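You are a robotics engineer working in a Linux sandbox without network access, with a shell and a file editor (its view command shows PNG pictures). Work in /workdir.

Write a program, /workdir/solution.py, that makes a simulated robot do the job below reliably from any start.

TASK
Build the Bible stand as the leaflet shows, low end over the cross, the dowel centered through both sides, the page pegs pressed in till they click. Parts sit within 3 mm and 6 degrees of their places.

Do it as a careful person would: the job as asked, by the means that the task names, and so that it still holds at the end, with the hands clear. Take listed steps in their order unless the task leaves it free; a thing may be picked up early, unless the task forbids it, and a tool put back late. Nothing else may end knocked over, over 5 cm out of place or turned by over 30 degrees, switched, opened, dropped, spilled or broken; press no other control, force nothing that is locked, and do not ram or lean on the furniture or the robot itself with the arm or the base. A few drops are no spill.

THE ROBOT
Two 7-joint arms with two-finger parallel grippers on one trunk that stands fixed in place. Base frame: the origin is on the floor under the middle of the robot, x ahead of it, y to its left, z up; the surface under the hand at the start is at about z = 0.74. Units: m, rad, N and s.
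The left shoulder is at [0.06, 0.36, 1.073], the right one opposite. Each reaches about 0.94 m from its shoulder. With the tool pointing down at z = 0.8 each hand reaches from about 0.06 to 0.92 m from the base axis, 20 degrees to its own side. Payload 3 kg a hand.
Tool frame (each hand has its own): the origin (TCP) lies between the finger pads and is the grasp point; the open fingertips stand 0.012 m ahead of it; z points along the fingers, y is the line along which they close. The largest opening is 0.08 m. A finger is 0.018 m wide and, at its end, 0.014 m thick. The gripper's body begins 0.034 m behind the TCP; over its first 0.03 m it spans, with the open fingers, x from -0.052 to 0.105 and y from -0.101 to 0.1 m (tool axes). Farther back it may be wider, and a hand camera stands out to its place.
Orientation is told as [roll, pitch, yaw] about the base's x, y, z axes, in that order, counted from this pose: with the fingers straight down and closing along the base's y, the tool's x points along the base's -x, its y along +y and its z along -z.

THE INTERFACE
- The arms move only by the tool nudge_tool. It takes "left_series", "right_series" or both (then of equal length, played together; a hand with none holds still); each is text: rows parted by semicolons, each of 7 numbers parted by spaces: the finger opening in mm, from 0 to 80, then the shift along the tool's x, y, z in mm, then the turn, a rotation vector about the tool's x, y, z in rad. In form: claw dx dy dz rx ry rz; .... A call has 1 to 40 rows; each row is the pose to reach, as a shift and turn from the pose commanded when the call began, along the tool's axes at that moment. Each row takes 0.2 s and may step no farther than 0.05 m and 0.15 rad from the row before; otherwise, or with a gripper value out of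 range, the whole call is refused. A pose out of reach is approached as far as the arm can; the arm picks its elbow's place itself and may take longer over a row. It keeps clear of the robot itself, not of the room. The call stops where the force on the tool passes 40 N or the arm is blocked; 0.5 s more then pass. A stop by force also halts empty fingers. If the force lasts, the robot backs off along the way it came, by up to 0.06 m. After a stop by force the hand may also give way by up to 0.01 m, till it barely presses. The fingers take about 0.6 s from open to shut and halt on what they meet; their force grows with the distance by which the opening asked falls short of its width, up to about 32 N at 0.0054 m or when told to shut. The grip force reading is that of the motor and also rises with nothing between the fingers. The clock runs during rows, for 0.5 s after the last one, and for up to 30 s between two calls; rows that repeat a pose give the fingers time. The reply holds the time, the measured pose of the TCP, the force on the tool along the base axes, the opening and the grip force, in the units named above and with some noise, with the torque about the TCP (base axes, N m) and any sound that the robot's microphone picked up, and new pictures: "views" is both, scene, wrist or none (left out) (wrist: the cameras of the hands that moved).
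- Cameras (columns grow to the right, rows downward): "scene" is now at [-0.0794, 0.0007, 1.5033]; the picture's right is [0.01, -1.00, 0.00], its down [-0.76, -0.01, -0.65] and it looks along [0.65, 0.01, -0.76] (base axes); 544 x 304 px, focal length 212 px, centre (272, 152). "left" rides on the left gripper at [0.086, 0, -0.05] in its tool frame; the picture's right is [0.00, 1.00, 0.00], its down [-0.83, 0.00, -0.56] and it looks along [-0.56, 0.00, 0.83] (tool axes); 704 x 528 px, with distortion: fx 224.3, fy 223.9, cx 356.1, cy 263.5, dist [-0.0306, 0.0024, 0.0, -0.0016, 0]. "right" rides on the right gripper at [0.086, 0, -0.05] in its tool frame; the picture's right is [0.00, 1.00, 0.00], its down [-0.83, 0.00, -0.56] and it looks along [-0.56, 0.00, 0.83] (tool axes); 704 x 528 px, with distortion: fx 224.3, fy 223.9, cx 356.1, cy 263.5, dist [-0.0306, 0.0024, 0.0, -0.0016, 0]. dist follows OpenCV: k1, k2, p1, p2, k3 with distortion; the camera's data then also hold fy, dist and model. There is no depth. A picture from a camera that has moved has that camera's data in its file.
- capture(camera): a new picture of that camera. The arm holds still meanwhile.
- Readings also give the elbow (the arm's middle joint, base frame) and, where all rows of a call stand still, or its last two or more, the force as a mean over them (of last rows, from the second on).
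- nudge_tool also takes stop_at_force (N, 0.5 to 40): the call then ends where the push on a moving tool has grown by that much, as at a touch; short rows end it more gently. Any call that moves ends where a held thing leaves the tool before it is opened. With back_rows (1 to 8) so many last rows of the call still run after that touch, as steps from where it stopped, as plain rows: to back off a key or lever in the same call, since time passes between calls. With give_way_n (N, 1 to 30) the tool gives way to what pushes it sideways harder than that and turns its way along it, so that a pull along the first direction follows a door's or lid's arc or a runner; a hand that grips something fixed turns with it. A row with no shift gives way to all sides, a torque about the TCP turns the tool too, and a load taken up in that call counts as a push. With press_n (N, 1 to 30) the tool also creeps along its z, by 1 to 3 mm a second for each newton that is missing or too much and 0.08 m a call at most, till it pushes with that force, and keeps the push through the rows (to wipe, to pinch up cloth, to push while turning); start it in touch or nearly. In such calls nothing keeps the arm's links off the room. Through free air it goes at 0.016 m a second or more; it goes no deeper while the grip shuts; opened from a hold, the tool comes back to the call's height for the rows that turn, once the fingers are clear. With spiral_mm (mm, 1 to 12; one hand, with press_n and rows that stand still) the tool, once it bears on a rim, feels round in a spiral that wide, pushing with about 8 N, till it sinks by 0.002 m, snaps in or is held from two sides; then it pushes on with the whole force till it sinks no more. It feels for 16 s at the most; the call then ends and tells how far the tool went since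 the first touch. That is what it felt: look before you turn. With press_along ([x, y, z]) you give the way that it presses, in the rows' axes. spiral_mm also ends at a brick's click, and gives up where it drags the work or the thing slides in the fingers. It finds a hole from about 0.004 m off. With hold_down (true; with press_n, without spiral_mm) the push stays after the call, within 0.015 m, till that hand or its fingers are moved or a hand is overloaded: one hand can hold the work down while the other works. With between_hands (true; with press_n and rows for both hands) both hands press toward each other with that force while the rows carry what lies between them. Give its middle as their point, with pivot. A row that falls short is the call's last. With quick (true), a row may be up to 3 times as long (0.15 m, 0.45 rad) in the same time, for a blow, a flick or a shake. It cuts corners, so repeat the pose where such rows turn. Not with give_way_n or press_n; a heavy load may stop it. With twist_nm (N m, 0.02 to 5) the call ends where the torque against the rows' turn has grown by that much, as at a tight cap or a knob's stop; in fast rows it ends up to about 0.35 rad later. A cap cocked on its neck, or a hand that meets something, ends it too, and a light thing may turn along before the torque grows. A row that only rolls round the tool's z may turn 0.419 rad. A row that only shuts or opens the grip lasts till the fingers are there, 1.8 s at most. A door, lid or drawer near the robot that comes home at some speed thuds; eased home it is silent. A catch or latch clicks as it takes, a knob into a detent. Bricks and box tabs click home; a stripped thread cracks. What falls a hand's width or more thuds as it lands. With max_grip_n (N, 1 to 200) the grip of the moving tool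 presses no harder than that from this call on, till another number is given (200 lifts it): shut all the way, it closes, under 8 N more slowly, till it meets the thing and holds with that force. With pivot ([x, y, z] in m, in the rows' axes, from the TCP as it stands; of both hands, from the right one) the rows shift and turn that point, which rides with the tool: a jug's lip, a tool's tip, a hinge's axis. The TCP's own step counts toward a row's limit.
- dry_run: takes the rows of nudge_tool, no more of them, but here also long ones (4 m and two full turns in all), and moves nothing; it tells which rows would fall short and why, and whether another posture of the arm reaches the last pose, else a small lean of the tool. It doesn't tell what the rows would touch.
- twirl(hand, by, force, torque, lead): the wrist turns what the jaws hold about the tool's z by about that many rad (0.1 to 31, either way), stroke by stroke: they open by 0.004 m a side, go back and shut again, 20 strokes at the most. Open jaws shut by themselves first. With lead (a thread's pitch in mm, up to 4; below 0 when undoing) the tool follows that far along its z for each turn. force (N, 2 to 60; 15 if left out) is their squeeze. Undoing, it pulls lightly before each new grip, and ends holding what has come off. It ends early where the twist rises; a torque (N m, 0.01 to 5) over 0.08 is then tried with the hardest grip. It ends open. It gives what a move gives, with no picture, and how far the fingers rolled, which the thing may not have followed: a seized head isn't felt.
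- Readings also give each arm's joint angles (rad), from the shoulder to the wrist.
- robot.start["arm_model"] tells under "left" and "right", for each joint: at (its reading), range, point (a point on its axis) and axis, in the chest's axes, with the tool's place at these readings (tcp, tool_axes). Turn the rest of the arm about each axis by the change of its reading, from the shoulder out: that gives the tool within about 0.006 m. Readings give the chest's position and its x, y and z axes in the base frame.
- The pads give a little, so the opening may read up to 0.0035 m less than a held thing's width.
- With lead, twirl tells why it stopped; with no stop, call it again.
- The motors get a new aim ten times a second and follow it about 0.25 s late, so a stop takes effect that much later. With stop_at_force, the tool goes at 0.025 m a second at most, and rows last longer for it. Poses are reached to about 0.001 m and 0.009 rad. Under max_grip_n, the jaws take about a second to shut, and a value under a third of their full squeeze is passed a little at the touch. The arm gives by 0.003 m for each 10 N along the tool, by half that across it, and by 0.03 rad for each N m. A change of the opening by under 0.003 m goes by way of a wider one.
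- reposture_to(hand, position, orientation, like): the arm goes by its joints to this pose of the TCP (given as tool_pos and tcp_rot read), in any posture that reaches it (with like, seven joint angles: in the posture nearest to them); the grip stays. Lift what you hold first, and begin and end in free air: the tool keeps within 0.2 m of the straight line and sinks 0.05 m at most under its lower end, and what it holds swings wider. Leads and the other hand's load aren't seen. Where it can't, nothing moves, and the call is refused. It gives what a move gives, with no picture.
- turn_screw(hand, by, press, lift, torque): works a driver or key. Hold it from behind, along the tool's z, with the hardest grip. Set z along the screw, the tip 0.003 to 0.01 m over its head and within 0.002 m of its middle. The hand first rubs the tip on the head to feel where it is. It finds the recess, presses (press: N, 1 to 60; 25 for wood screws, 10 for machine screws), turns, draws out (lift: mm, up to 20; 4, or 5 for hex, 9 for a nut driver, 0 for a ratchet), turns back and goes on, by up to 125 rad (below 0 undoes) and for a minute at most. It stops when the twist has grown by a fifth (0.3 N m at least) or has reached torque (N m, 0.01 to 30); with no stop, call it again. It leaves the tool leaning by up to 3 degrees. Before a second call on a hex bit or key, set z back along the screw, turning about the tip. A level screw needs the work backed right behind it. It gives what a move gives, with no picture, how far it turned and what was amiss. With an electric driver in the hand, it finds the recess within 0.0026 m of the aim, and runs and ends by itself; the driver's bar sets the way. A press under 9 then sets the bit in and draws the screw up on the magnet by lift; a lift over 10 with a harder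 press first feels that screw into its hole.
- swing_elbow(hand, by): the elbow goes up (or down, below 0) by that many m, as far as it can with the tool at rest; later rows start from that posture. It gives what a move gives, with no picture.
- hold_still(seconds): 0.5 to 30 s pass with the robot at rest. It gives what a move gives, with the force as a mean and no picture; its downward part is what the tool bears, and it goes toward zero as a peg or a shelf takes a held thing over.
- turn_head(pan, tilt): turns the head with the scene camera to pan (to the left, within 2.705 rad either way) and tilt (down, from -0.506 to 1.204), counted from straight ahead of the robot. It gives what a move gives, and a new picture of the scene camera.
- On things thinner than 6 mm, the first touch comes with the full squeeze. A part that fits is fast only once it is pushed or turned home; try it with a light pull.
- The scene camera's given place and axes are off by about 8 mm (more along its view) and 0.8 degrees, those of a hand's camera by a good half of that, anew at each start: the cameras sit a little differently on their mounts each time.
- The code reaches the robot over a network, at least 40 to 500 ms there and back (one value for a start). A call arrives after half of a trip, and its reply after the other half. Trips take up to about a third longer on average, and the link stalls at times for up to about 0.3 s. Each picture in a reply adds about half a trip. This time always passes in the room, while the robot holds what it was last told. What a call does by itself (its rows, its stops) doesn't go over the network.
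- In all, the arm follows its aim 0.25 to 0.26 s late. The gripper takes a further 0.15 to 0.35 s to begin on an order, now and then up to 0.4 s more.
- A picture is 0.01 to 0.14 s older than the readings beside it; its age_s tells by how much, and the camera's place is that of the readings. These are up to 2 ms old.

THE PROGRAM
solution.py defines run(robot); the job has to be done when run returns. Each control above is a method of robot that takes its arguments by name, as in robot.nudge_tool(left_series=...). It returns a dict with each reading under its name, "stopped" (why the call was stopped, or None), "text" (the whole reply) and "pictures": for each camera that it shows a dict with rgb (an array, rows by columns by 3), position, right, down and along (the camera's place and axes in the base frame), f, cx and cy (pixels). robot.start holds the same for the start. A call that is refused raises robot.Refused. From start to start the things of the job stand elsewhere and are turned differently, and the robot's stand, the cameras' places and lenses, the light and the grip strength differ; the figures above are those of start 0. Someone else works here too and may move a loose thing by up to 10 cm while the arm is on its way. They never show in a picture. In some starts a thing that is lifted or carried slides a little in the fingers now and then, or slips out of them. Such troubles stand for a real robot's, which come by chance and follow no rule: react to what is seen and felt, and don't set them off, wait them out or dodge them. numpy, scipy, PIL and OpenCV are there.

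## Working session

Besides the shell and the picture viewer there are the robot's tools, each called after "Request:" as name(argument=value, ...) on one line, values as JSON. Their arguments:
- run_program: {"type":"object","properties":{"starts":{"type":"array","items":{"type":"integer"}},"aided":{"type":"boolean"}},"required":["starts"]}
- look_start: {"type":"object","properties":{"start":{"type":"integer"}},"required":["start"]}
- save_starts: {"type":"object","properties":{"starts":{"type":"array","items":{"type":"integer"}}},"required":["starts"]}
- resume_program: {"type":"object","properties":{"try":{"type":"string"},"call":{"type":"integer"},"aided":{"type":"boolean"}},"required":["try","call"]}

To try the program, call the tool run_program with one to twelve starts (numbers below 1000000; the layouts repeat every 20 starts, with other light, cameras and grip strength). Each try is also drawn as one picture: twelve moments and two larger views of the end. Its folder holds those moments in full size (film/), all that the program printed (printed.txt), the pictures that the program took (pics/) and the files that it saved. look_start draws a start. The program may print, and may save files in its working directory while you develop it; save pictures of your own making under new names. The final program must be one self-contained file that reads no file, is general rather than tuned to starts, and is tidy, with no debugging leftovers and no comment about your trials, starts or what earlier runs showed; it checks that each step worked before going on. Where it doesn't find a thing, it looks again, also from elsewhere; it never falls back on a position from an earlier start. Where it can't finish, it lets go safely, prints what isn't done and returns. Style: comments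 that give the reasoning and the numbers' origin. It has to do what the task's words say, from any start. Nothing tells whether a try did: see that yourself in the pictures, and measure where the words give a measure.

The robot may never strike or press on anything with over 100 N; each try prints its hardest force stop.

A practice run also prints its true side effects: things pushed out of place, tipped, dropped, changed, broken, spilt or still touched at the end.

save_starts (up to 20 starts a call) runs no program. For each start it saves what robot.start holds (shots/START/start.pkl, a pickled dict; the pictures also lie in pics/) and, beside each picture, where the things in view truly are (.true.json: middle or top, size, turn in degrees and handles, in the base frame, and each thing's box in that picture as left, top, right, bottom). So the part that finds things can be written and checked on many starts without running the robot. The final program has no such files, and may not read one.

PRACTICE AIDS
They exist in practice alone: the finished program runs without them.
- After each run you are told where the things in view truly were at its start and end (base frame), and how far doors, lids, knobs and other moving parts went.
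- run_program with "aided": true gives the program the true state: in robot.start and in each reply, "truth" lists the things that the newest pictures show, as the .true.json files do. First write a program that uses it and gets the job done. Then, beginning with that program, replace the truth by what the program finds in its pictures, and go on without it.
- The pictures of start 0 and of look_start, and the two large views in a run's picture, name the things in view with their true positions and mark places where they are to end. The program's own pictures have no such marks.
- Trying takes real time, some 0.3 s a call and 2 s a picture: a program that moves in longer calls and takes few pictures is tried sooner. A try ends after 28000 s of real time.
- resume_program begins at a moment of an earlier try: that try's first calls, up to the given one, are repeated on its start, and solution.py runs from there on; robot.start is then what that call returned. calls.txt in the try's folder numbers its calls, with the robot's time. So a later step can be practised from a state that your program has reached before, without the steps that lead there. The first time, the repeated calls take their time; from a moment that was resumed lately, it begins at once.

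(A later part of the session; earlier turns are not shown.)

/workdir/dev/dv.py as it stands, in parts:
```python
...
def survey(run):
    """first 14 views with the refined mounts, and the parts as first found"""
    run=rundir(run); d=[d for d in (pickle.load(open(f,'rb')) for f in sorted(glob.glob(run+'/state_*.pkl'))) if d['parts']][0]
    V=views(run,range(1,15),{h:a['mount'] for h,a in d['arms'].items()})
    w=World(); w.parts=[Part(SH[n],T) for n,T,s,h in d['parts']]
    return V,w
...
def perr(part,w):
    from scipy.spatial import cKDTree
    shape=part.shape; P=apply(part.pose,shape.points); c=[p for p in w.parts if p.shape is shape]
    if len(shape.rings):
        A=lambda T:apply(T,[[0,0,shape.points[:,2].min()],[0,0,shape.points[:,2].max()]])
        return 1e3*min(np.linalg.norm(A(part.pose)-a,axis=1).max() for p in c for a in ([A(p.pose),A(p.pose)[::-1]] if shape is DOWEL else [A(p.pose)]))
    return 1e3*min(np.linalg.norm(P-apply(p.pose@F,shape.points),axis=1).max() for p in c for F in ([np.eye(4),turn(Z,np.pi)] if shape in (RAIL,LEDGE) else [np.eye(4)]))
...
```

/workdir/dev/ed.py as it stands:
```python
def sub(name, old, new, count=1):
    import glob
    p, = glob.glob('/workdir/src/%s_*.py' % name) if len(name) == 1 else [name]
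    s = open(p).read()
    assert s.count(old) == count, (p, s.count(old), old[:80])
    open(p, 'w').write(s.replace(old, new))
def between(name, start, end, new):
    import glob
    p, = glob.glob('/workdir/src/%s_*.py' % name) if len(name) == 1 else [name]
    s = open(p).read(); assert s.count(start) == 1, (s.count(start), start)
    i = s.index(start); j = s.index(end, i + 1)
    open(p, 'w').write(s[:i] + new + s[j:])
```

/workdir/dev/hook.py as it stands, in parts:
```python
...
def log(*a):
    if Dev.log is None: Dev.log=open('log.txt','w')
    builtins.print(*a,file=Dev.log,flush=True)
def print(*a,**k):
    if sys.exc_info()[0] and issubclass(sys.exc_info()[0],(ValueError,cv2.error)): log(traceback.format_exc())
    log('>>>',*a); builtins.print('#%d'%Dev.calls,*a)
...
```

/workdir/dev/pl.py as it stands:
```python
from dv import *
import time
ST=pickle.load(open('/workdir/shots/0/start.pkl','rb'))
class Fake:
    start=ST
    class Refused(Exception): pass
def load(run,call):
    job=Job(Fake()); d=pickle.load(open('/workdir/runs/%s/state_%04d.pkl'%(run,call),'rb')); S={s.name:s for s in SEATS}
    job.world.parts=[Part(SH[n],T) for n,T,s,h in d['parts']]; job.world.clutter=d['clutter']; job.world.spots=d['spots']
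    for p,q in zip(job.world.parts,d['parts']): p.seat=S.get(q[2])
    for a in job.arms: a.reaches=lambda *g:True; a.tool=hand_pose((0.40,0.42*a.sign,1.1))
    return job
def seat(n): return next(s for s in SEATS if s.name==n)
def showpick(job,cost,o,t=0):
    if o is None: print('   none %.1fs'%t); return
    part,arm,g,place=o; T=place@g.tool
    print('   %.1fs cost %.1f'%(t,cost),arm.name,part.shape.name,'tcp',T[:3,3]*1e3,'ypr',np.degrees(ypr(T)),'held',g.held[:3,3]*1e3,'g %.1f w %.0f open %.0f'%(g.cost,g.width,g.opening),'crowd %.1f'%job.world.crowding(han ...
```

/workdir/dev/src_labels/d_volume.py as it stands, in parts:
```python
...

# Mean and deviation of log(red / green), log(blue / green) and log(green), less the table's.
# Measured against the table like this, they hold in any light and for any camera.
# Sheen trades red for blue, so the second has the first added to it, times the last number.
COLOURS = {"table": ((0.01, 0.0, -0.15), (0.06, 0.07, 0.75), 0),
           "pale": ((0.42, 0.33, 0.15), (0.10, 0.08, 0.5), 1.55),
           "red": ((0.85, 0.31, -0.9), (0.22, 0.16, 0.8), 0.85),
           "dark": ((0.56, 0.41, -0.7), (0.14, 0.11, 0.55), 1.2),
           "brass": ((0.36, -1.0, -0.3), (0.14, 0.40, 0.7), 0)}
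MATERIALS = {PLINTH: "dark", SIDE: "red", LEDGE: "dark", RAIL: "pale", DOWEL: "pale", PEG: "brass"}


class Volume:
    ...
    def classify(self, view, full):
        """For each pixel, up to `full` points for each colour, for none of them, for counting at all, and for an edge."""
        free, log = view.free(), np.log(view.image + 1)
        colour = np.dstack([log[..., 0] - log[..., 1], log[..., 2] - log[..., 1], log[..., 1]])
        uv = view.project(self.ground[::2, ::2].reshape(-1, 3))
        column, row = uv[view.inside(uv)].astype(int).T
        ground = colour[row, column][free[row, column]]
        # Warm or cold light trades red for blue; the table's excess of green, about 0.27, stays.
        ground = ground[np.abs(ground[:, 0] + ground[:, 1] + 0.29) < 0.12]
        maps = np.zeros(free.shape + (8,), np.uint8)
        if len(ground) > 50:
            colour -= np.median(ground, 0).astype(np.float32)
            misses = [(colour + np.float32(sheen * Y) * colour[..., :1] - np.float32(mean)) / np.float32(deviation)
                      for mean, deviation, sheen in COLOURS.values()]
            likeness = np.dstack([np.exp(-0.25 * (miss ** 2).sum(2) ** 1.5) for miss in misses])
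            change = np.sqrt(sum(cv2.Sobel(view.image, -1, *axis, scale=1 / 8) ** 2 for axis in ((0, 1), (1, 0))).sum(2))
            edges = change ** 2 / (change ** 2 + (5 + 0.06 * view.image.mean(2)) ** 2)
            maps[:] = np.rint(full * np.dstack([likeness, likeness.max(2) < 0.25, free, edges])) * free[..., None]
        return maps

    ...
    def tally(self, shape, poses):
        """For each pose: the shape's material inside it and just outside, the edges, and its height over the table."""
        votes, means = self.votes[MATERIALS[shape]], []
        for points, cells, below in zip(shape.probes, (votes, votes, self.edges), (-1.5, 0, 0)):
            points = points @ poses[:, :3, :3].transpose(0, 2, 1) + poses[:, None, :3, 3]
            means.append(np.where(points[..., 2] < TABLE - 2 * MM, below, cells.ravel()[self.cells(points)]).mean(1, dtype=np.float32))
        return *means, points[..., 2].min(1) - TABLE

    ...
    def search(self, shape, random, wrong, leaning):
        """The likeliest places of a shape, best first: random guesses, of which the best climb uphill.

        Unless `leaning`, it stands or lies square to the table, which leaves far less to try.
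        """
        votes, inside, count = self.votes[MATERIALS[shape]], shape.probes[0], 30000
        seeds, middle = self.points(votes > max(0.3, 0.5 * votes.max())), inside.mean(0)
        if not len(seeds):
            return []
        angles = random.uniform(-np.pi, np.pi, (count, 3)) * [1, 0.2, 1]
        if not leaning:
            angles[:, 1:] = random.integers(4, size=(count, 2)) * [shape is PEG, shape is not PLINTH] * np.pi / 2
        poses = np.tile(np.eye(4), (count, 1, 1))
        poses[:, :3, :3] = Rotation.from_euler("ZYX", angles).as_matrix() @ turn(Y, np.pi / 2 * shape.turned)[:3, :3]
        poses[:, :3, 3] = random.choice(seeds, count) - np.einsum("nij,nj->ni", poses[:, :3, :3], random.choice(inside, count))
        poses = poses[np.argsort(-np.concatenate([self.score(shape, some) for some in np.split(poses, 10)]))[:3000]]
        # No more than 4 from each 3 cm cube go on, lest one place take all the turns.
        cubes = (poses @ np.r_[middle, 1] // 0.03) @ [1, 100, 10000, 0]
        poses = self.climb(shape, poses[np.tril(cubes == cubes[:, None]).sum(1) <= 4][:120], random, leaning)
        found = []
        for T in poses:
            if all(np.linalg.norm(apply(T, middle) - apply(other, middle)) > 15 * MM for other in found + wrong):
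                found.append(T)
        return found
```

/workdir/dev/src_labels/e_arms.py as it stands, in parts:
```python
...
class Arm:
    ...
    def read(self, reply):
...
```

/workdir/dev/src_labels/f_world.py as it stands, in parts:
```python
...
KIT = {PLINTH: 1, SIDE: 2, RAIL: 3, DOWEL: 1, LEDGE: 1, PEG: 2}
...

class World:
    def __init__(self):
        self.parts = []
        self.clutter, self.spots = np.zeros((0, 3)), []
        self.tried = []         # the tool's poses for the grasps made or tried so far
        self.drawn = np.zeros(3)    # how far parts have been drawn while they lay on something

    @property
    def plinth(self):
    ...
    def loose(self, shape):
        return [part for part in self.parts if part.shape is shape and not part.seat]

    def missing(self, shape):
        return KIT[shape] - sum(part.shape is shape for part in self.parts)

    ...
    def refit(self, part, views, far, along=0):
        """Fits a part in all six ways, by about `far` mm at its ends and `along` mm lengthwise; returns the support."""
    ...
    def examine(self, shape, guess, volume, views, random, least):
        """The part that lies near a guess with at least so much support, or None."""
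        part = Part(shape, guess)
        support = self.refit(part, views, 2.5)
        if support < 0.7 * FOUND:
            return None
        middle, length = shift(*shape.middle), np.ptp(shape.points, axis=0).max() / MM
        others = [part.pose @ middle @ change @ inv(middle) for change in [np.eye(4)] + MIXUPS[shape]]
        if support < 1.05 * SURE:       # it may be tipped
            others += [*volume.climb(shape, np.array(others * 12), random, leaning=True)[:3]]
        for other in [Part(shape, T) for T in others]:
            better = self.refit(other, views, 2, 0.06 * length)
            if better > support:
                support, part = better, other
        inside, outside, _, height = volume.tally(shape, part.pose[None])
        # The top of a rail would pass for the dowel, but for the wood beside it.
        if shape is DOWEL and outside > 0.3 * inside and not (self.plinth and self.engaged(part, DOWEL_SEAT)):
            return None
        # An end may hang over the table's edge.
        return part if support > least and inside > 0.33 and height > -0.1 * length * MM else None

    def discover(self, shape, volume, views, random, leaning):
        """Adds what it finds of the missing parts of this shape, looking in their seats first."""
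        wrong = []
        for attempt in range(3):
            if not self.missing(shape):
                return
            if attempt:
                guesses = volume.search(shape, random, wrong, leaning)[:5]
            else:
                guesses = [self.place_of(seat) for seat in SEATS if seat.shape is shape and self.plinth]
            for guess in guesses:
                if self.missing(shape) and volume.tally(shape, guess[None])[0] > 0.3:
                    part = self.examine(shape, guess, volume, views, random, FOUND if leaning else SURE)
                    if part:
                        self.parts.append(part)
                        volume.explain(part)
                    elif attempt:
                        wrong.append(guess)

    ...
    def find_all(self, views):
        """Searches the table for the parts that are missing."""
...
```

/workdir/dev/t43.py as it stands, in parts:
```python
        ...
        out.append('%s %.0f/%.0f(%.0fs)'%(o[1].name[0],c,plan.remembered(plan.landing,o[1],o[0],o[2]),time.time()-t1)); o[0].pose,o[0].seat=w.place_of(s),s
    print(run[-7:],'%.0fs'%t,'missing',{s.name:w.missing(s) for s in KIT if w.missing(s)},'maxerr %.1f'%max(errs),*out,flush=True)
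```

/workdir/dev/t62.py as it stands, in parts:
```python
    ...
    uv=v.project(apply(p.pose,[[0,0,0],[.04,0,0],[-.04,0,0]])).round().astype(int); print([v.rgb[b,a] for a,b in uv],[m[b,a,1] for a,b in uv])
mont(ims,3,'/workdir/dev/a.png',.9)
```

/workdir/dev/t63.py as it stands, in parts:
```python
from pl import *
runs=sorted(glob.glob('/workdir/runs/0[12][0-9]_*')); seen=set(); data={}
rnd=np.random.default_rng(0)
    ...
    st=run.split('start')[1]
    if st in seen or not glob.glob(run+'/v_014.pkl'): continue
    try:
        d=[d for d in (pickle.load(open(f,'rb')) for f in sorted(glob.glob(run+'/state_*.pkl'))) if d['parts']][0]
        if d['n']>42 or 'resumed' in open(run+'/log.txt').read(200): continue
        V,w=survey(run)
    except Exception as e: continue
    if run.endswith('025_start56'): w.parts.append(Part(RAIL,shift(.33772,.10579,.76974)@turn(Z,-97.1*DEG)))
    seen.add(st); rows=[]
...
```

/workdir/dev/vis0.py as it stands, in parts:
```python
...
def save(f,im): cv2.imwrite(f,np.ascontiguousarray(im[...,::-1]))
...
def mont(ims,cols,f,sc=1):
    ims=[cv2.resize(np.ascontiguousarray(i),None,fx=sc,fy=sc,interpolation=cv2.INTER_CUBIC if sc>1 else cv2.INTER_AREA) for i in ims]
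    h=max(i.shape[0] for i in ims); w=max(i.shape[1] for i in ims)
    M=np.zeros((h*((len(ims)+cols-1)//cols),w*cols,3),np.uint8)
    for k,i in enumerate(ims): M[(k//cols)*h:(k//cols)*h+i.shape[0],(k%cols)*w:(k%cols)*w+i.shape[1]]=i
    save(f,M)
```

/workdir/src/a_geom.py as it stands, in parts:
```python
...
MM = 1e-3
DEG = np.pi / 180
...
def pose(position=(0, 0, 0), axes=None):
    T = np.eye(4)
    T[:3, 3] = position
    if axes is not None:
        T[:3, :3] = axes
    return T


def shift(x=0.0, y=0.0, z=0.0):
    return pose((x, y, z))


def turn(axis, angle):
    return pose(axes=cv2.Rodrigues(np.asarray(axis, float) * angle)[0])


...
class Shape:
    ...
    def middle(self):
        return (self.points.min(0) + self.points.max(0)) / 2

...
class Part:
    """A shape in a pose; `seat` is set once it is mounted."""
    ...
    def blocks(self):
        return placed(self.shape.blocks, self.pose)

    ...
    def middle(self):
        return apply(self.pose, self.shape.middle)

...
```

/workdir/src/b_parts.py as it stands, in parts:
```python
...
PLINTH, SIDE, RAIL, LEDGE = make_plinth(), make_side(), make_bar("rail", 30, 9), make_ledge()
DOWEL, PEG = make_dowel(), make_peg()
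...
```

```bash
cd /workdir/dev; cat > t65.py <<'E'
from pl import *
data=pickle.load(open('/tmp/colours.pkl','rb')); A=np.concatenate([np.c_[v,np.full(len(v),int(k))] for k,v in data.items()])
def like(c,mean,dev,mix):
    M=np.eye(3); M[0,1],M[2,0],M[2,1]=mix
    return np.exp(-.25*((((c@M)-mean)/dev)**2).sum(1)**1.5)
OLD={k:(m,d,(s,0,0)) for k,(m,d,s) in COLOURS.items()} if not isinstance(COLOURS['pale'][2],tuple) else COLOURS
NEW={"table": ((0.01, 0.0, -0.15), (0.06, 0.07, 0.75), (0,0,0)),
 "pale": ((0.41, 0.33, 0.2), (0.08, 0.08, 0.7), (1.55,0.11,0)),
 "red": ((0.66, 0.33, -0.8), (0.19, 0.16, 0.9), (0.85,0.2,0)),
 "dark": ((0.43, 0.41, -0.65), (0.13, 0.11, 0.6), (1.2,0.14,0)),
 "brass": ((0.36, -0.88, -0.1), (0.14, 0.36, 0.95), (0,0,-0.45))}
for name,C in (('old',OLD),('new',NEW)):
    print(name)
    for k,s in enumerate(KIT):
        a=A[A[:,4]==k]; L={n:like(a[:,:3],*C[n]) for n in C}; own=L[MATERIALS[s]]
        key=a[:,-1]*100+a[:,5]; per=np.array([own[key==u].mean() for u in np.unique(key)])
        print('  %-7s'%s.name,{n:round(float(l.mean()),2) for n,l in L.items()},'per part min/5%/50%',np.percentile(per,[0,5,50]),'worst',np.unique(key)[np.argsort(per)[:3]])
a=A[(A[:,-1]==56)&(A[:,4]==2)]
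for u in np.unique(a[:,5]): print(u,np.percentile(a[a[:,5]==u][:,:3]@np.array([[1,1.55,0],[0,1,0],[0,0,1]]),[10,50,90],axis=0).T.ravel())
E
python t65.py
```

```text
old
  plinth  {'table': 0.0, 'pale': 0.01, 'red': 0.26, 'dark': 0.7, 'brass': 0.04} per part min/5%/50% [0.59 0.63 0.7 ] worst [5800. 1400. 2500.]
  side    {'table': 0.0, 'pale': 0.0, 'red': 0.73, 'dark': 0.08, 'brass': 0.0} per part min/5%/50% [0.52 0.59 0.75] worst [2002. 2702. 4101.]
  rail    {'table': 0.0, 'pale': 0.74, 'red': 0.0, 'dark': 0.02, 'brass': 0.17} per part min/5%/50% [0.27 0.61 0.75] worst [5609. 1505. 5504.]
  dowel   {'table': 0.0, 'pale': 0.8, 'red': 0.0, 'dark': 0.01, 'brass': 0.09} per part min/5%/50% [0.63 0.67 0.8 ] worst [5605. 1106. 4906.]
  ledge   {'table': 0.0, 'pale': 0.01, 'red': 0.29, 'dark': 0.69, 'brass': 0.03} per part min/5%/50% [0.58 0.6  0.69] worst [5807. 5606. 1807.]
  peg     {'table': 0.0, 'pale': 0.0, 'red': 0.0, 'dark': 0.0, 'brass': 0.69} per part min/5%/50% [0.53 0.56 0.69] worst [5509. 2109. 1709.]
new
  plinth  {'table': 0.0, 'pale': 0.01, 'red': 0.36, 'dark': 0.79, 'brass': 0.02} per part min/5%/50% [0.73 0.74 0.79] worst [2700. 5300. 5800.]
  side    {'table': 0.0, 'pale': 0.0, 'red': 0.79, 'dark': 0.07, 'brass': 0.0} per part min/5%/50% [0.63 0.66 0.8 ] worst [2002. 3902. 4902.]
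  rail    {'table': 0.0, 'pale': 0.82, 'red': 0.03, 'dark': 0.05, 'brass': 0.34} per part min/5%/50% [0.52 0.68 0.83] worst [2703. 5609. 1505.]
  dowel   {'table': 0.0, 'pale': 0.9, 'red': 0.04, 'dark': 0.03, 'brass': 0.44} per part min/5%/50% [0.81 0.82 0.91] worst [2706. 5605. 4906.]
  ledge   {'table': 0.0, 'pale': 0.01, 'red': 0.27, 'dark': 0.7, 'brass': 0.0} per part min/5%/50% [0.59 0.6  0.71] worst [4107. 5807. 5606.]
  peg     {'table': 0.0, 'pale': 0.0, 'red': 0.0, 'dark': 0.0, 'brass': 0.74} per part min/5%/50% [0.61 0.64 0.75] worst [3909. 5509. 2109.]
3.0 [ 0.35  0.42  0.47  0.28  0.32  0.36 -0.21  0.11  0.39]
4.0 [ 0.36  0.44  0.49  0.31  0.35  0.38 -0.61 -0.15  0.24]
9.0 [ 0.25  0.3   0.37  0.21  0.26  0.31 -0.25  0.63  0.76]
```

```bash
cd /workdir/dev; cp -r ../src /tmp/src_before_colour; cat > e.py <<'E'
from ed import *
between('d','# Mean and deviation of log(red / green)','MATERIALS =','''# Mean and deviation of log(red / green), log(blue / green) and log(green), less the table's.
# Measured against the table like this, they hold in any light and for any camera.
# Sheen trades red for blue and bright light bleaches, so the first is added to the second
# and the third to the first and to the second, times the last three numbers.
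COLOURS = {"table": ((0.01, 0.0, -0.15), (0.06, 0.07, 0.75), (0, 0, 0)),
           "pale": ((0.41, 0.32, 0.2), (0.08, 0.085, 0.7), (1.55, 0.11, 0)),
           "red": ((0.67, 0.33, -0.8), (0.18, 0.16, 0.9), (0.85, 0.2, 0)),
           "dark": ((0.43, 0.41, -0.65), (0.13, 0.11, 0.6), (1.2, 0.14, 0)),
           "brass": ((0.36, -0.92, -0.1), (0.14, 0.32, 0.95), (0, 0, -0.42))}
''')
sub('d','''            misses = [(colour + np.float32(sheen * Y) * colour[..., :1] - np.float32(mean)) / np.float32(deviation)
                      for mean, deviation, sheen in COLOURS.values()]
''','''            misses = [(colour @ np.float32([[1, sheen, 0], Y, [*bleach, 1]]) - np.float32(mean)) / np.float32(deviation)
                      for mean, deviation, (sheen, *bleach) in COLOURS.values()]
''')
sub('d','max(0.3, 0.5 * votes.max())','max(0.2, 0.5 * votes.max())')
sub('f','''        # An end may hang over the table's edge.
        return part if support > least and inside > 0.33 and height > -0.1 * length * MM else None
''','''        # Clear edges make up for a colour that is off. An end may hang over the table's edge.
        return part if support > least and inside > min(0.33, 0.95 - support) and height > -0.1 * length * MM else None
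''')
sub('f','guess[None])[0] > 0.3:','guess[None])[0] > 0.15:')
E
cat ed.py; python e.py; sed -n 1,22p ../src/d_volume.py; sed -i 's/^NEW=.*/NEW=COLOURS; _={"table":0,/' t65.py; python t65.py | tail -11
```

```text
def sub(name, old, new, count=1):
    import glob
    p, = glob.glob('/workdir/src/%s_*.py' % name) if len(name) == 1 else [name]
    s = open(p).read()
    assert s.count(old) == count, (p, s.count(old), old[:80])
    open(p, 'w').write(s.replace(old, new))
def between(name, start, end, new):
    import glob
    p, = glob.glob('/workdir/src/%s_*.py' % name) if len(name) == 1 else [name]
    s = open(p).read(); assert s.count(start) == 1, (s.count(start), start)
    i = s.index(start); j = s.index(end, i + 1)
    open(p, 'w').write(s[:i] + new + s[j:])


# --------------------------------------------------------------------------
# Finding: the pictures vote on what each cell of space over the table is made of.
# --------------------------------------------------------------------------

# Mean and deviation of log(red / green), log(blue / green) and log(green), less the table's.
# Measured against the table like this, they hold in any light and for any camera.
# Sheen trades red for blue and bright light bleaches, so the first is added to the second
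# and the third to the first and to the second, times the last three numbers.
COLOURS = {"table": ((0.01, 0.0, -0.15), (0.06, 0.07, 0.75), (0, 0, 0)),
           "pale": ((0.41, 0.32, 0.2), (0.08, 0.085, 0.7), (1.55, 0.11, 0)),
           "red": ((0.67, 0.33, -0.8), (0.18, 0.16, 0.9), (0.85, 0.2, 0)),
           "dark": ((0.43, 0.41, -0.65), (0.13, 0.11, 0.6), (1.2, 0.14, 0)),
           "brass": ((0.36, -0.92, -0.1), (0.14, 0.32, 0.95), (0, 0, -0.42))}
MATERIALS = {PLINTH: "dark", SIDE: "red", LEDGE: "dark", RAIL: "pale", DOWEL: "pale", PEG: "brass"}


class Volume:
    CELL = 3 * MM
    CORNER = np.array([0.21, -0.60, TABLE + CELL / 2])
    SIZE = (200, 360, 88)
  peg     {'table': 0.0, 'pale': 0.0, 'red': 0.0, 'dark': 0.0, 'brass': 0.71} per part min/5%/50% [0.56 0.61 0.71] worst [3909. 4109. 2109.]
new
  plinth  {'table': 0.0, 'pale': 0.01, 'red': 0.29, 'dark': 0.79, 'brass': 0.01} per part min/5%/50% [0.73 0.74 0.79] worst [2700. 5300. 5800.]
  side    {'table': 0.0, 'pale': 0.0, 'red': 0.78, 'dark': 0.07, 'brass': 0.0} per part min/5%/50% [0.62 0.66 0.79] worst [2002. 4902. 3902.]
  rail    {'table': 0.0, 'pale': 0.82, 'red': 0.03, 'dark': 0.05, 'brass': 0.19} per part min/5%/50% [0.52 0.69 0.83] worst [2703. 5609. 2704.]
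  dowel   {'table': 0.0, 'pale': 0.89, 'red': 0.03, 'dark': 0.03, 'brass': 0.25} per part min/5%/50% [0.79 0.83 0.9 ] worst [2706. 5706. 1106.]
  ledge   {'table': 0.0, 'pale': 0.01, 'red': 0.22, 'dark': 0.7, 'brass': 0.0} per part min/5%/50% [0.59 0.6  0.71] worst [4107. 5807. 5606.]
  peg     {'table': 0.0, 'pale': 0.0, 'red': 0.0, 'dark': 0.0, 'brass': 0.71} per part min/5%/50% [0.56 0.61 0.71] worst [3909. 4109. 2109.]
3.0 [ 0.35  0.42  0.47  0.28  0.32  0.36 -0.21  0.11  0.39]
4.0 [ 0.36  0.44  0.49  0.31  0.35  0.38 -0.61 -0.15  0.24]
9.0 [ 0.25  0.3   0.37  0.21  0.26  0.31 -0.25  0.63  0.76]
```

```bash
cd /workdir/dev; cat > t66.py <<'E'
from pl import *
part=int(sys.argv[1]); src=sys.argv[2]
if src!='new':
    for f in 'd_volume','f_world': 
        code=open('/tmp/src_before_colour/%s.py'%f).read()
        if f=='f_world': code=code[code.index('class World'):]
        exec(code)
runs=sorted(glob.glob('/workdir/runs/0[12][0-9]_*')); seen=set()
for run in runs[::-1]:
    st=run.split('start')[1]
    if st in seen or not glob.glob(run+'/v_014.pkl'): continue
    try:
        d=[d for d in (pickle.load(open(f,'rb')) for f in sorted(glob.glob(run+'/state_*.pkl'))) if d['parts']][0]
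        if d['n']>42 or 'resumed' in open(run+'/log.txt').read(200): continue
        V,w0=survey(run)
    except Exception as e: continue
    seen.add(st)
    if part>=0 and len(seen)%2!=part: continue
    if run.endswith('025_start56'): w0.parts.append(Part(RAIL,shift(.33772,.10579,.76974)@turn(Z,-97.1*DEG)))
    vols=[]; oi=Volume.__init__
    t=time.process_time(); w=World(); cnt=[0]; ex=w.examine
    def ex2(*a): cnt[0]+=1; return ex(*a)
    w.examine=ex2
    w.find_all(V); t=time.process_time()-t
    errs=[perr(p,w0) for p in w.parts]
    vol=Volume(V,np.zeros((0,6,4)))
    tl={s.name[:3]:round(float(min([vol.tally(s,p.pose[None])[0][0] for p in w0.parts if p.shape is s] or [9])),2) for s in KIT}
    np.save('/tmp/heights_%s_%s.npy'%(src,st),vol.heights)
    print(st,'%.0fs ex %d'%(t,cnt[0]),'missing',{s.name:w.missing(s) for s in KIT if w.missing(s)},'maxerr %.1f'%max(errs),*tl.values(),'clutter',len(w.clutter),flush=True)
E
export OMP_NUM_THREADS=1 OPENBLAS_NUM_THREADS=1; (python t66.py -1 new > /tmp/t66_new.txt 2>&1 &) ; python t66.py -1 old > /tmp/t66_old.txt 2>&1; sleep 30; paste -d'|' /tmp/t66_old.txt /tmp/t66_new.txt
```

```text
Still running in the background as job /tmp/bash_jobs.1000/9620c9c5bda2 (pid 10783).
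```

```bash
cat /tmp/bash_jobs.1000/9620c9c5bda2/stdout; cat /tmp/bash_jobs.1000/9620c9c5bda2/stderr; pgrep -af t66
```

```text
65 22s ex 10 missing {} maxerr 0.1 0.62 0.71 0.65 0.77 0.54 0.59 clutter 18162|65 25s ex 11 missing {} maxerr 0.1 0.78 0.77 0.75 0.91 0.58 0.59 clutter 17542
60 19s ex 12 missing {} maxerr 0.4 0.72 0.76 0.72 0.82 0.66 0.59 clutter 11173|60 18s ex 11 missing {} maxerr 0.4 0.77 0.84 0.78 0.89 0.68 0.6 clutter 10572
58 18s ex 10 missing {} maxerr 0.2 0.63 0.71 0.61 0.73 0.51 0.5 clutter 14527|58 19s ex 12 missing {} maxerr 0.2 0.77 0.76 0.7 0.86 0.53 0.51 clutter 12242
57 22s ex 12 missing {} maxerr 0.1 0.68 0.78 0.62 0.79 0.58 0.53 clutter 18539|57 22s ex 11 missing {} maxerr 0.2 0.77 0.86 0.68 0.81 0.62 0.55 clutter 16939
56 40s ex 17 missing {'rail': 1} maxerr 0.3 0.62 0.76 0.22 0.66 0.48 0.55 clutter 20987|56 25s ex 15 missing {} maxerr 1.5 0.67 0.75 0.49 0.83 0.51 0.49 clutter 20704
55 31s ex 13 missing {} maxerr 0.2 0.64 0.76 0.59 0.82 0.47 0.24 clutter 22969|55 18s ex 13 missing {} maxerr 0.2 0.74 0.82 0.64 0.89 0.53 0.24 clutter 21525
53 26s ex 15 missing {} maxerr 2.6 0.66 0.7 0.55 0.78 0.52 0.56 clutter 17610|53 25s ex 14 missing {} maxerr 0.8 0.73 0.73 0.65 0.87 0.58 0.53 clutter 16054
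52 24s ex 15 missing {} maxerr 0.2 0.65 0.69 0.39 0.74 0.59 0.53 clutter 23790|52 21s ex 16 missing {} maxerr 0.5 0.76 0.77 0.45 0.83 0.64 0.57 clutter 23008
47 15s ex 11 missing {} maxerr 0.1 0.71 0.79 0.68 0.79 0.62 0.51 clutter 11132|47 18s ex 12 missing {} maxerr 0.2 0.79 0.83 0.76 0.89 0.66 0.46 clutter 10036
30 18s ex 13 missing {} maxerr 0.2 0.73 0.7 0.56 0.78 0.59 0.58 clutter 8623|30 16s ex 12 missing {} maxerr 0.4 0.79 0.76 0.64 0.85 0.62 0.5 clutter 7745
26 19s ex 11 missing {} maxerr 0.1 0.68 0.76 0.65 0.77 0.6 0.6 clutter 12954|26 15s ex 12 missing {} maxerr 0.1 0.79 0.83 0.74 0.86 0.62 0.53 clutter 11308
14 22s ex 13 missing {} maxerr 2.0 0.61 0.75 0.66 0.84 0.47 0.49 clutter 20713|14 21s ex 14 missing {} maxerr 0.1 0.76 0.73 0.78 0.91 0.52 0.51 clutter 19768
8 20s ex 14 missing {} maxerr 0.2 0.72 0.71 0.44 0.78 0.6 0.37 clutter 9950|8 24s ex 15 missing {} maxerr 0.3 0.79 0.79 0.5 0.88 0.61 0.34 clutter 9855
51 19s ex 12 missing {} maxerr 0.2 0.77 0.79 0.67 0.77 0.66 0.58 clutter 7347|51 16s ex 12 missing {} maxerr 0.2 0.82 0.86 0.72 0.86 0.66 0.57 clutter 7463
49 19s ex 10 missing {} maxerr 1.1 0.67 0.67 0.6 0.61 0.52 0.58 clutter 19341|49 18s ex 11 missing {} maxerr 1.2 0.77 0.68 0.76 0.77 0.57 0.59 clutter 17147
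44 21s ex 13 missing {} maxerr 0.1 0.75 0.79 0.71 0.81 0.6 0.57 clutter 18921|44 19s ex 13 missing {} maxerr 0.1 0.81 0.82 0.79 0.89 0.61 0.54 clutter 17604
43 22s ex 13 missing {} maxerr 0.1 0.73 0.7 0.64 0.78 0.55 0.54 clutter 10722|43 22s ex 14 missing {} maxerr 0.2 0.82 0.8 0.72 0.88 0.56 0.54 clutter 9915
41 21s ex 13 missing {} maxerr 0.8 0.69 0.69 0.73 0.79 0.56 0.36 clutter 15050|41 34s ex 24 missing {} maxerr 0.2 0.69 0.65 0.79 0.88 0.51 0.33 clutter 14971
39 23s ex 12 missing {} maxerr 0.2 0.74 0.63 0.71 0.76 0.61 0.42 clutter 16567|39 17s ex 12 missing {} maxerr 0.1 0.72 0.62 0.77 0.82 0.56 0.37 clutter 16073
22 22s ex 12 missing {} maxerr 1.1 0.66 0.73 0.7 0.79 0.6 0.57 clutter 14085|22 22s ex 11 missing {} maxerr 0.4 0.79 0.81 0.79 0.87 0.63 0.59 clutter 14199
34 24s ex 11 missing {} maxerr 1.1 0.67 0.76 0.71 0.82 0.61 0.54 clutter 19357|34 19s ex 12 missing {} maxerr 1.0 0.78 0.81 0.78 0.86 0.67 0.54 clutter 19873
28 29s ex 14 missing {} maxerr 0.7 0.72 0.67 0.45 0.75 0.56 0.36 clutter 9998|28 29s ex 15 missing {} maxerr 0.7 0.81 0.78 0.51 0.89 0.6 0.33 clutter 8931
Traceback (most recent call last):|Traceback (most recent call last):
  File "/workdir/dev/t66.py", line 25, in <module>|  File "/workdir/dev/t66.py", line 25, in <module>
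    errs=[perr(p,w0) for p in w.parts]|    errs=[perr(p,w0) for p in w.parts]
  File "/workdir/dev/dv.py", line 123, in perr|  File "/workdir/dev/dv.py", line 123, in perr
    return 1e3*min(np.linalg.norm(P-apply(p.pose@F,shape.points),axis=1).max() for p in c for F in ([np.eye(4),turn(Z,np.pi)] if shape in (RAIL,LEDGE) else [np.eye(4)]))|    return 1e3*min(np.linalg.norm(P-apply(p.pose@F,shape.points),axis=1).max() for p in c for F in ([np.eye(4),turn(Z,np.pi)] if shape in (RAIL,LEDGE) else [np.eye(4)]))
ValueError: min() iterable argument is empty|ValueError: min() iterable argument is empty
```

```bash
cd /workdir/dev; cat > t67.py <<'E'
from pl import *
for run in ('025_start55','024_start41','024_start8','021_start28','024_start39'):
    V,w=survey('/workdir/runs/'+run); pegs=w.loose(PEG)
    vol=Volume(V,np.zeros((0,6,4))); w2=World(); w2.parts=[p for p in w.parts if p.shape is not PEG]
    vol2=Volume(V,w2.blocks(None)[:-1])
    for p in pegs:
        print(run,p.middle()*1e3,'first',np.ravel(vol.tally(PEG,p.pose[None])),'second',np.ravel(vol2.tally(PEG,p.pose[None])),'sup %.2f'%w.refit(p,V,1))
E
python t67.py; cat ../src/b_parts.py
```

```text
025_start55 [289.92 185.18 757.23] first [ 0.52 -0.23  0.74  0.  ] second [ 0.52 -0.23  0.74  0.  ] sup 0.76
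025_start55 [ 509.98 -211.61  756.25] first [ 0.24 -0.21  0.44 -0.  ] second [ 0.57 -0.21  0.73 -0.  ] sup 0.76
024_start41 [ 415.92 -235.95  757.31] first [ 0.5  -0.24  0.75  0.  ] second [ 0.5  -0.24  0.75  0.  ] sup 0.79
024_start41 [ 524.63 -236.18  757.15] first [ 0.33 -0.25  0.65 -0.  ] second [ 0.51 -0.25  0.72 -0.  ] sup 0.74
024_start8 [ 396.3  -261.83  756.68] first [ 0.63 -0.23  0.76 -0.  ] second [ 0.63 -0.23  0.76 -0.  ] sup 0.82
024_start8 [ 641.76 -335.44  756.69] first [ 0.34 -0.24  0.55 -0.  ] second [ 0.53 -0.24  0.73 -0.  ] sup 0.80
021_start28 [ 396.73 -262.5   757.01] first [ 0.61 -0.25  0.71 -0.  ] second [ 0.61 -0.25  0.71 -0.  ] sup 0.79
021_start28 [ 642.06 -335.97  757.  ] first [ 0.33 -0.22  0.52 -0.  ] second [ 0.54 -0.22  0.73 -0.  ] sup 0.74
024_start39 [416.66 261.58 756.88] first [ 0.54 -0.23  0.78 -0.  ] second [ 0.54 -0.23  0.78 -0.  ] sup 0.83
024_start39 [637.   -48.12 756.52] first [ 0.37 -0.19  0.61 -0.  ] second [ 0.46 -0.18  0.67 -0.  ] sup 0.77


# --------------------------------------------------------------------------
# The kit, in mm, measured in close pictures.
# --------------------------------------------------------------------------

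SLOT_Y = 65.0           # the sides stand this far from the middle of the plinth
TAB = 13.5              # the tab under a side
NOTCHES = (-58.0, -18.0, 20.0, 58.0)    # along a side: the ledge's, then the three rails'
NOTCH_DEPTH = 18.0      # under the sloped edge
LAP = 14.0              # depth of the notches in a rail and in the ledge
HOLE = np.array([36.0, 0.0, 33.5])      # the dowel's hole in a side
PEG_Y = 40.0            # the holes in the ledge
PIN = 10.0


def slope_top(x):
    """Height of a side's sloped edge over its shoulders."""
    return 80.6 + 0.6 * x


def make_plinth():
    """Origin in the middle of the top, x away from the cross."""
    s = Shape("plinth", [block(-80, 80, -100, 100, -22, 0)], 2.0)
    s.board([(-80, -22), (80, -22), (80, 0), (-80, 0)], 200, step=4)
    for y in (-SLOT_Y, SLOT_Y):
        s.loop([(x, y + dy, -0.3) for x, dy in ((-45.6, -5), (45.6, -5), (45.6, 5), (-45.6, 5))], Z)
    half = [(-70.8, 2.6), (-47.5, 2.6), (-47.5, 11.7), (-42.3, 11.7), (-42.3, 2.6), (-33.5, 2.6)]
    s.loop([(x, y, 0.3) for x, y in half] + [(x, -y, 0.3) for x, y in half[::-1]], Z, step=1.5)
    return s


def make_side():
    """Origin between the shoulders, x toward the high end."""
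    outline = [(-75, 0), (-45, 0), (-45, -TAB), (45, -TAB), (45, 0), (75, 0), (75, slope_top(75))]
    blocks, right = [block(-45, 45, -4.5, 4.5, -TAB, 1)], 75
    for x in NOTCHES[::-1]:
        half = 6.35 if x == NOTCHES[0] else 4.85
        a, b, floor = x + half, x - half, slope_top(x) - NOTCH_DEPTH
        outline += [(a, slope_top(a)), (a, floor), (b, floor), (b, slope_top(b))]
        blocks += [block(a, right, -4.5, 4.5, 0, slope_top(a), 0.6), block(b - 1, a + 1, -4.5, 4.5, 0, floor)]
        right = b
    s = Shape("side", blocks + [block(-75, right, -4.5, 4.5, 0, slope_top(-75), 0.6)], 0.8)
    s.board(outline + [(-75, slope_top(-75))], 9)
    for side in (-1, 1):
        s.circle(HOLE + side * 4.5 * Y, 5.6, side * Y)
    return s


def make_bar(name, height, thickness):
    """A rail or the ledge. Origin in the middle of the top, x along it."""
    h, low, lap = thickness / 2, -height, LAP - height
    s = Shape(name, [block(-100, 100, -h, h, lap, 0)] +
              [block(a, b, -h, h, low, lap + 1) for a, b in ((-100, -70.2), (-59.8, 59.8), (70.2, 100))], 0.8)
    s.board([(-100, low), (-70.2, low), (-70.2, lap), (-59.8, lap), (-59.8, low), (59.8, low), (59.8, lap),
             (70.2, lap), (70.2, low), (100, low), (100, 0), (-100, 0)], thickness, step=4)
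    s.height, s.thickness = height, thickness
    s.symmetries.append(turn(Z, np.pi))
    return s


def make_ledge():
    s = make_bar("ledge", 54, 12)
    for x in (-PEG_Y, PEG_Y):
        s.circle(X * x, 3.3, Z)
    return s


def make_dowel():
    """Origin in the middle, z along it."""
    s = Shape("dowel", [block(-5, 5, -5, 5, -90, 90)])
    taper = [(end * z, r, -0.45 * end) for end in (-1, 1) for z, r in ((87.8, 4.7), (88.5, 4.4), (89.2, 4.1))]
    s.rings = np.array([(z, 5, 0) for z in np.linspace(-85, 85, 58)] + taper) * [MM, MM, 1]
    for end in (-1, 1):
        s.circle(Z * 90 * end, 3.7, Z * end, rim=True, count=32)
    s.symmetries = [turn(Z, a * DEG) @ turn(X, flip) for a in range(0, 360, 8) for flip in (0, np.pi)]
    return s


def make_peg():
    """Origin at the shoulder over the pin, z toward the knob."""
    s = Shape("peg", [block(-5.7, 5.7, -5.7, 5.7, 0, 25), block(-2.2, 2.2, -2.2, 2.2, -PIN, 1)])
    s.rings = np.array([(z * MM, 5.75 * MM, 0) for z in np.linspace(1.5, 15, 10)] +
                       [(z * MM, 2.25 * MM, 0) for z in np.linspace(-8, -1.5, 6)] +
                       [(z * MM, 5.75 * MM, 0) for z in (21.5, 22.5)])
    s.circle(Z * 0.0, 5.75, -Z, rim=True, count=16)
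    s.circle(Z * -PIN, 1.6, -Z, rim=True, count=10)
    s.circle(Z * 24.3, 5.0, Z, rim=True, count=16)
    s.symmetries = [turn(Z, a * DEG) for a in range(0, 360, 15)]
    return s


PLINTH, SIDE, RAIL, LEDGE = make_plinth(), make_side(), make_bar("rail", 30, 9), make_ledge()
DOWEL, PEG = make_dowel(), make_peg()


# --------------------------------------------------------------------------
# The hand, in its tool frame: the given sizes, filled in from pictures of it.
# --------------------------------------------------------------------------

DOWN = pose(axes=np.diag([-1.0, 1.0, -1.0]))    # the tool at roll = pitch = yaw = 0
LENS = pose((0.086, 0, -0.05), [[0, -0.8268, -0.5625], [1, 0, 0], [0, -0.5625, 0.8268]])
LENS_ELEVATION = np.arctan2(0.8268, 0.5625)     # how far below the horizon the camera then looks
CAMERA_BOXES = [3, 4]
GROOVE = 4 * MM         # a shallow groove crosses the pads this far ahead of the TCP
FINGERTIP = 11.5 * MM   # ahead of the TCP
FINGER = 9 * MM         # half its width


@cache
def hand_shape(opening):
    """Boxes in mm: body, flange, rear box, camera, its stalk, wrist, then each finger in four steps."""
    boxes = [(-22, 22, -103, 103, -108, -34), (-31, 31, -35, 35, -110, -60), (-53, -25, -18, 18, -82, -42),
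             (74, 112, -16, 16, -84, -47), (30, 85, -6, 6, -98, -72), (-46, 46, -92, 92, -150, -108),
             (-48, 48, -48, 48, -260, -150)]
    h = opening / 2
    for x, inner, outer, z0, z1 in ((9, 0, 14.5, -7, 11.5), (10, 5, 20, -14, -7), (10.5, 9, 24, -19, -14),
                                    (11, 12, 26.5, -34, -19)):
        boxes += [(-x, x, h + inner, h + outer, z0, z1), (-x, x, -h - outer, -h - inner, z0, z1)]
    s = Shape("hand", [block(*box) for box in boxes])
    corners = np.array([[*product(box[:2], box[2:4], box[4:])] for box in boxes])
    s.points = MM * np.concatenate([np.linspace(box[i], box[i + k], 2 + int(np.abs(box[i + k] - box[i]).max() / 20))
                                    for box in corners for i in range(8) for k in (1, 2, 4) if not i & k])
    return s


def hand(tool, opening):
    return Part(hand_shape(round(opening)), tool)
```

```bash
cd /workdir/dev; cat > t68.py <<'E'
from pl import *
ims=[]
for st in (65,58,55,30,26,47):
    for s in ('old','new'):
        h=np.load('/tmp/heights_%s_%s.npy'%(s,st)); im=cv2.applyColorMap(np.clip(h.astype(int)*12,0,255).astype(np.uint8),cv2.COLORMAP_JET)[::-1,::-1,::-1].copy(); im[h[::-1,::-1]==0]=0
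        cv2.putText(im,'%s %d'%(s,st),(4,14),0,.5,(255,255,255),1); ims.append(im)
mont(ims,4,'/workdir/dev/a.png',1)
E
python t68.py; cat ../src/e_arms.py
```

```text
# --------------------------------------------------------------------------
# Moving an arm.
# --------------------------------------------------------------------------

# From the arm's model. The wrist lies behind the TCP and off the tool's axis.
UPPER_ARM, FOREARM, FOREARM_KINK, WRIST, WRIST_OFFSET = 0.327, 0.393, 12 * DEG, 0.207, 0.088
SPIN_MIDDLE, SPIN_RANGE = -45 * DEG, 164 * DEG       # the last joint turns so far either way
PARKED = [-0.17, -0.66, 0, 2.61, 0, 1.19, -0.17]     # elbow straight up, wrist unwound


def hand_pose(position, yaw=0.0, pitch=0.0, roll=0.0):
    return pose(position, Rotation.from_euler("xyz", [roll, pitch, yaw]).as_matrix()) @ DOWN


def yaw_of(tool):
    return np.arctan2(-tool[1, 0] - tool[0, 1], tool[1, 1] - tool[0, 0])


def hand_angles(tool):
    """How the tool leans, as a rotation vector's x and y, and its yaw before that."""
    return np.r_[untwist(tool @ DOWN @ turn(Z, -yaw_of(tool)))[3:5], yaw_of(tool)]


def eye_pose(position, yaw, elevation):
    """The tool's pose that puts its camera at this position, looking so far below the horizon."""
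    axes = hand_pose((0, 0, 0), yaw, elevation - LENS_ELEVATION)
    return shift(*(position - apply(axes, LENS[:3, 3]))) @ axes


def raised(T, height):
    return shift(z=max(0.0, height - T[2, 3])) @ T


def aloft(tool):
    """The pose, raised till the hand clears the stand, which is 148 mm tall."""
    return shift(z=max(0.0, TABLE + 0.175 - hand(tool, 80).points()[:, 2].min())) @ tool


def path(stops, pace):
    """Rows on straight lines through the stops, with one more at each, lest the arm cut the corner.

    Lean and yaw are swept as numbers, each on its own, so the wrist neither winds up nor swings about.
    """
    poses = []
    for start, goal in zip(stops, stops[1:]):
        if poses and np.allclose(start, goal):
            continue
        a, b = np.r_[start[:3, 3], hand_angles(start)], np.r_[goal[:3, 3], hand_angles(goal)]
        count = int(max(np.linalg.norm(b[:3] - a[:3]) / pace, (np.linalg.norm(b[3:5] - a[3:5]) + abs(b[5] - a[5])) / 0.13)) + 1
        poses += [twist([*row[:5], 0]) @ turn(Z, row[5]) @ DOWN for row in np.linspace(a, b, count + 1)[1:]] + [goal]
    return poses


class Arm:
    """Moves are worked out from the measured pose, so errors do not add up."""

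    def __init__(self, robot, name):
        self.robot, self.name = robot, name
        self.sign = 1 if name == "left" else -1
        self.other, self.opening, self.clicked = None, 80.0, False
        self.hindered = 0                       # how often the other arm was in its way
        self.mount, self.offsets = np.eye(4), []
        self.part, self.grip = None, None       # what it holds, and the pose of that in the tool's frame
        self.shoulder = robot.start["chest position"] + np.dot(robot.start["arm_model"][name]["point"][0], robot.start["chest axes"])
        self.read(robot.start)

    def read(self, reply):
        self.tool = hand_pose(reply[self.name + "_tool_pos"], *reply[self.name + "_tcp_rot"][::-1])
        self.width, self.force = reply[self.name + "_gripper_width"] / MM, reply[self.name + "_wrist_force"]
        self.joints, self.elbow = np.array(reply[self.name + "_joint angles"]), reply[self.name + "_elbow"]
        if self.part and (self.width < 2 or f"({self.name} hand): the held thing left" in reply["text"]):
            part, self.part = self.part, None
            raise Trouble(f"the {part.shape.name} slipped out of the fingers")
        if self.part:
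            self.part.pose = self.tool @ self.grip

    def series(self, poses):
        rows = [untwist(inv(self.tool) @ T) / [MM, MM, MM, 1, 1, 1] for T in poses]
        return {self.name + "_series": "; ".join(f"{self.opening:.1f} " + " ".join(f"{v:.4f}" for v in row) for row in rows)}

    def play(self, poses, **options):
        """Runs one row for each pose; returns why it stopped early, or None."""
        for first in range(0, len(poses), 40):
            reply = self.robot.nudge_tool(**self.series(poses[first:first + 40]), views="none", **options)
            self.clicked |= any(sound in reply["text"] for sound in ("snap", "click"))
            self.hindered += "other arm" in reply["text"]
            self.read(reply)
            self.other.read(reply)
            if reply["stopped"]:
                return reply["stopped"]
        return None

    def forearm(self, tool, ahead):
        """Its direction with the elbow up, if the tool's axis lies `ahead` of the wrist."""
        z = tool[:3, 2]
        wrist = tool[:3, 3] - WRIST * z - WRIST_OFFSET * unit(ahead - (ahead @ z) * z) - self.shoulder
        far, line = np.linalg.norm(wrist), unit(wrist)
        dip = FOREARM_KINK + np.arccos(min((far ** 2 + FOREARM ** 2 - UPPER_ARM ** 2) / (2 * far * FOREARM), 1))
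        return line * np.cos(dip) - unit(Z - line[2] * line) * np.sin(dip)

    def strain(self, tool, lean=65):
        """A cost for how awkward a pose is. Near the table the hand may lean 65 degrees before the arm's links come too low."""
        yaw, slant = yaw_of(tool), np.arccos(np.clip(-tool[2, 2], -1, 1)) / DEG
        reach = tool[:3, 3] - WRIST * tool[:3, 2] - self.shoulder
        spin = self.sign * (yaw - heading(reach)) - SPIN_MIDDLE
        if abs(spin) > SPIN_RANGE - 7 * DEG or abs(yaw) > 176 * DEG or slant > lean or not 0.25 < np.linalg.norm(reach) < 0.77:
            return np.inf
        # The wrist bends upward by 0.58 rad only.
        ahead = unit(reach * [1, 1, 0])
        forearm = self.forearm(tool, ahead)
        upward = forearm @ ahead * tool[2, 2] - forearm[2] * ahead @ tool[:3, 2]
        return abs(self.sign * yaw + 20 * DEG) + (slant / 45) ** 2 + 15 * max(0, -self.sign * tool[1, 3]) + 25 * max(0, upward - 0.35)

    def wrist_room(self, tool):
        """How far the wrist is from nearly straight, where it may flip and get stuck, or from the last joint's end."""
        forearm = tool[:3, 3] - self.shoulder
        for _ in range(3):
            forearm = self.forearm(tool, forearm)
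        spin = self.sign * heading(-forearm @ tool[:3, :2])
        return min(np.arccos(forearm @ tool[:3, 2]) - 0.3, SPIN_RANGE - abs(wrap(spin - SPIN_MIDDLE)))

    def reaches(self, *goals):
        poses = path([self.tool, *goals], 45 * MM)
        return "fall short" not in self.robot.dry_run(**self.series(poses[::-1][::1 + len(poses) // 40][::-1]))["text"]

    def move(self, *goals, pace=45 * MM, exact=True):
        """Through free air; the last pose is repeated till the arm, which lags by 0.25 s, is at rest.

        Rows count from the commanded pose, which lies off the measured one after a push; hence the second go.
        """
        for _ in range(2):
            poses = path([self.tool, *goals], pace)
            stopped = self.play(poses + poses[-1:])
            if stopped and "the held thing left" in stopped:     # late word of a loss already felt
                continue
            if stopped:
                raise Trouble(f"the {self.name} arm was stopped: {stopped}")
            goals = goals[-1:]
            distance, angle = apart(self.tool, goals[0])
            if not exact or distance < 6 * MM and angle < 4 * DEG:
                return
        raise Trouble(f"the {self.name} arm does not reach where it should")

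    def travel(self, goal, exact=True):
        """Up, across and down."""
        self.move(aloft(self.tool), aloft(goal), goal, exact=exact)

    def raise_elbow(self):
        """Left to itself, the elbow may drift over to the other arm; straight up it is 0.3 m or more from the middle."""
        if self.sign * self.elbow[1] < 0.2 or self.elbow[2] < 1.25:
            self.read(self.robot.swing_elbow(hand=self.name, by=0.3))

    def park(self):
        """To the side, and into one and the same posture, so that no twist of the joints is carried from step to step."""
        goal = hand_pose((0.40, 0.42 * self.sign, TABLE + 0.36))
        for _ in range(3):
            if apart(self.tool, goal)[0] > 10 * MM:
                self.travel(goal, exact=False)
                self.raise_elbow()
        if np.abs(self.joints - PARKED).max() > 0.3:
            self.read(self.robot.reposture_to(hand=self.name, position=goal[:3, 3].tolist(), orientation=[0, 0, 0], like=PARKED))
        self.hindered = 0

    def settle(self, goal, tip=(0, 0, 0), way=Z, tolerance=0.35 * MM):
        """Brings a point that rides with the tool onto the line through its goal along `way`.

        The arm answers in steps of about 1 mm and 9 mrad, so this corrects by a share of
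        the measured error till that is small, and leaves the turn alone once it is within a step.
        It does not go on against something that it feels.
        """
        for attempt in range(14):
            miss = apply(goal, tip) - apply(self.tool, tip)
            angles = untwist(inv(self.tool) @ goal)[3:]
            angles[np.abs(angles) < (0.005 if attempt < 8 else 0.009)] = 0
            along = miss @ way
            if unit(miss) @ self.force < -2.5:
                return
            if not angles.any() and abs(along) < 1.2 * MM and np.linalg.norm(miss - along * way) < tolerance * (1 + attempt / 10):
                return
            share = 1.0 if np.linalg.norm(miss) > 2 * MM else 0.6
            aim = shift(*share * miss) @ self.tool @ shift(*tip) @ twist(np.r_[0, 0, 0, 0.8 * angles]) @ inv(shift(*tip))
            if self.play(path([self.tool, aim], 8 * MM), stop_at_force=12):
                raise Trouble(f"the {self.name} hand met something while lining up")

    def slide(self, vector, pace, force, **options):
        """A straight move that ends at a touch; returns whether it did.

        A stop takes 0.25 s, and the arm pushes 3 N harder for each mm it goes on,
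        so where a touch is likely the pace (m a row) should be about 1 mm.
        """
        count = int(np.linalg.norm(vector) / pace) + 1
        poses = [shift(*vector * min(1, k / count)) @ self.tool for k in range(1, count + 3)]
        return self.play(poses, stop_at_force=force, **options) is not None

    def fingers(self, opening):
        self.opening = min(opening, 80)
        self.play([self.tool] * 4)

    def hold(self, part, grip):
        self.part, self.grip = part, grip
        part.pose = self.tool @ grip

    def release(self, gap=10):
        self.part = None
        self.fingers(self.width + gap)

    def back_off(self, distance=0.035):
        self.move(self.tool @ shift(z=-distance), pace=8 * MM, exact=False)

    def blocks(self):
        return hand(self.tool, self.width).blocks()

    def remount(self, mount, views):
        self.mount = mount
        for view in views:
            view.eye = view.nominal @ mount

    def capture(self):
        """A picture's camera data are steadier than the readings, but lie beside them by a fixed offset."""
        picture = self.robot.capture(camera=self.name)["pictures"][self.name]
        axes = Rotation.from_matrix(np.c_[picture["right"], picture["down"], picture["along"]]).as_matrix()
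        self.offsets.append(picture["position"] - apply(self.tool, LENS[:3, 3]))
        nominal = pose(picture["position"] - np.mean(self.offsets, 0), axes)
        own = np.delete(self.blocks(), CAMERA_BOXES, 0)
        return View(picture, nominal, self.mount, np.concatenate([own, self.other.blocks()]))
```

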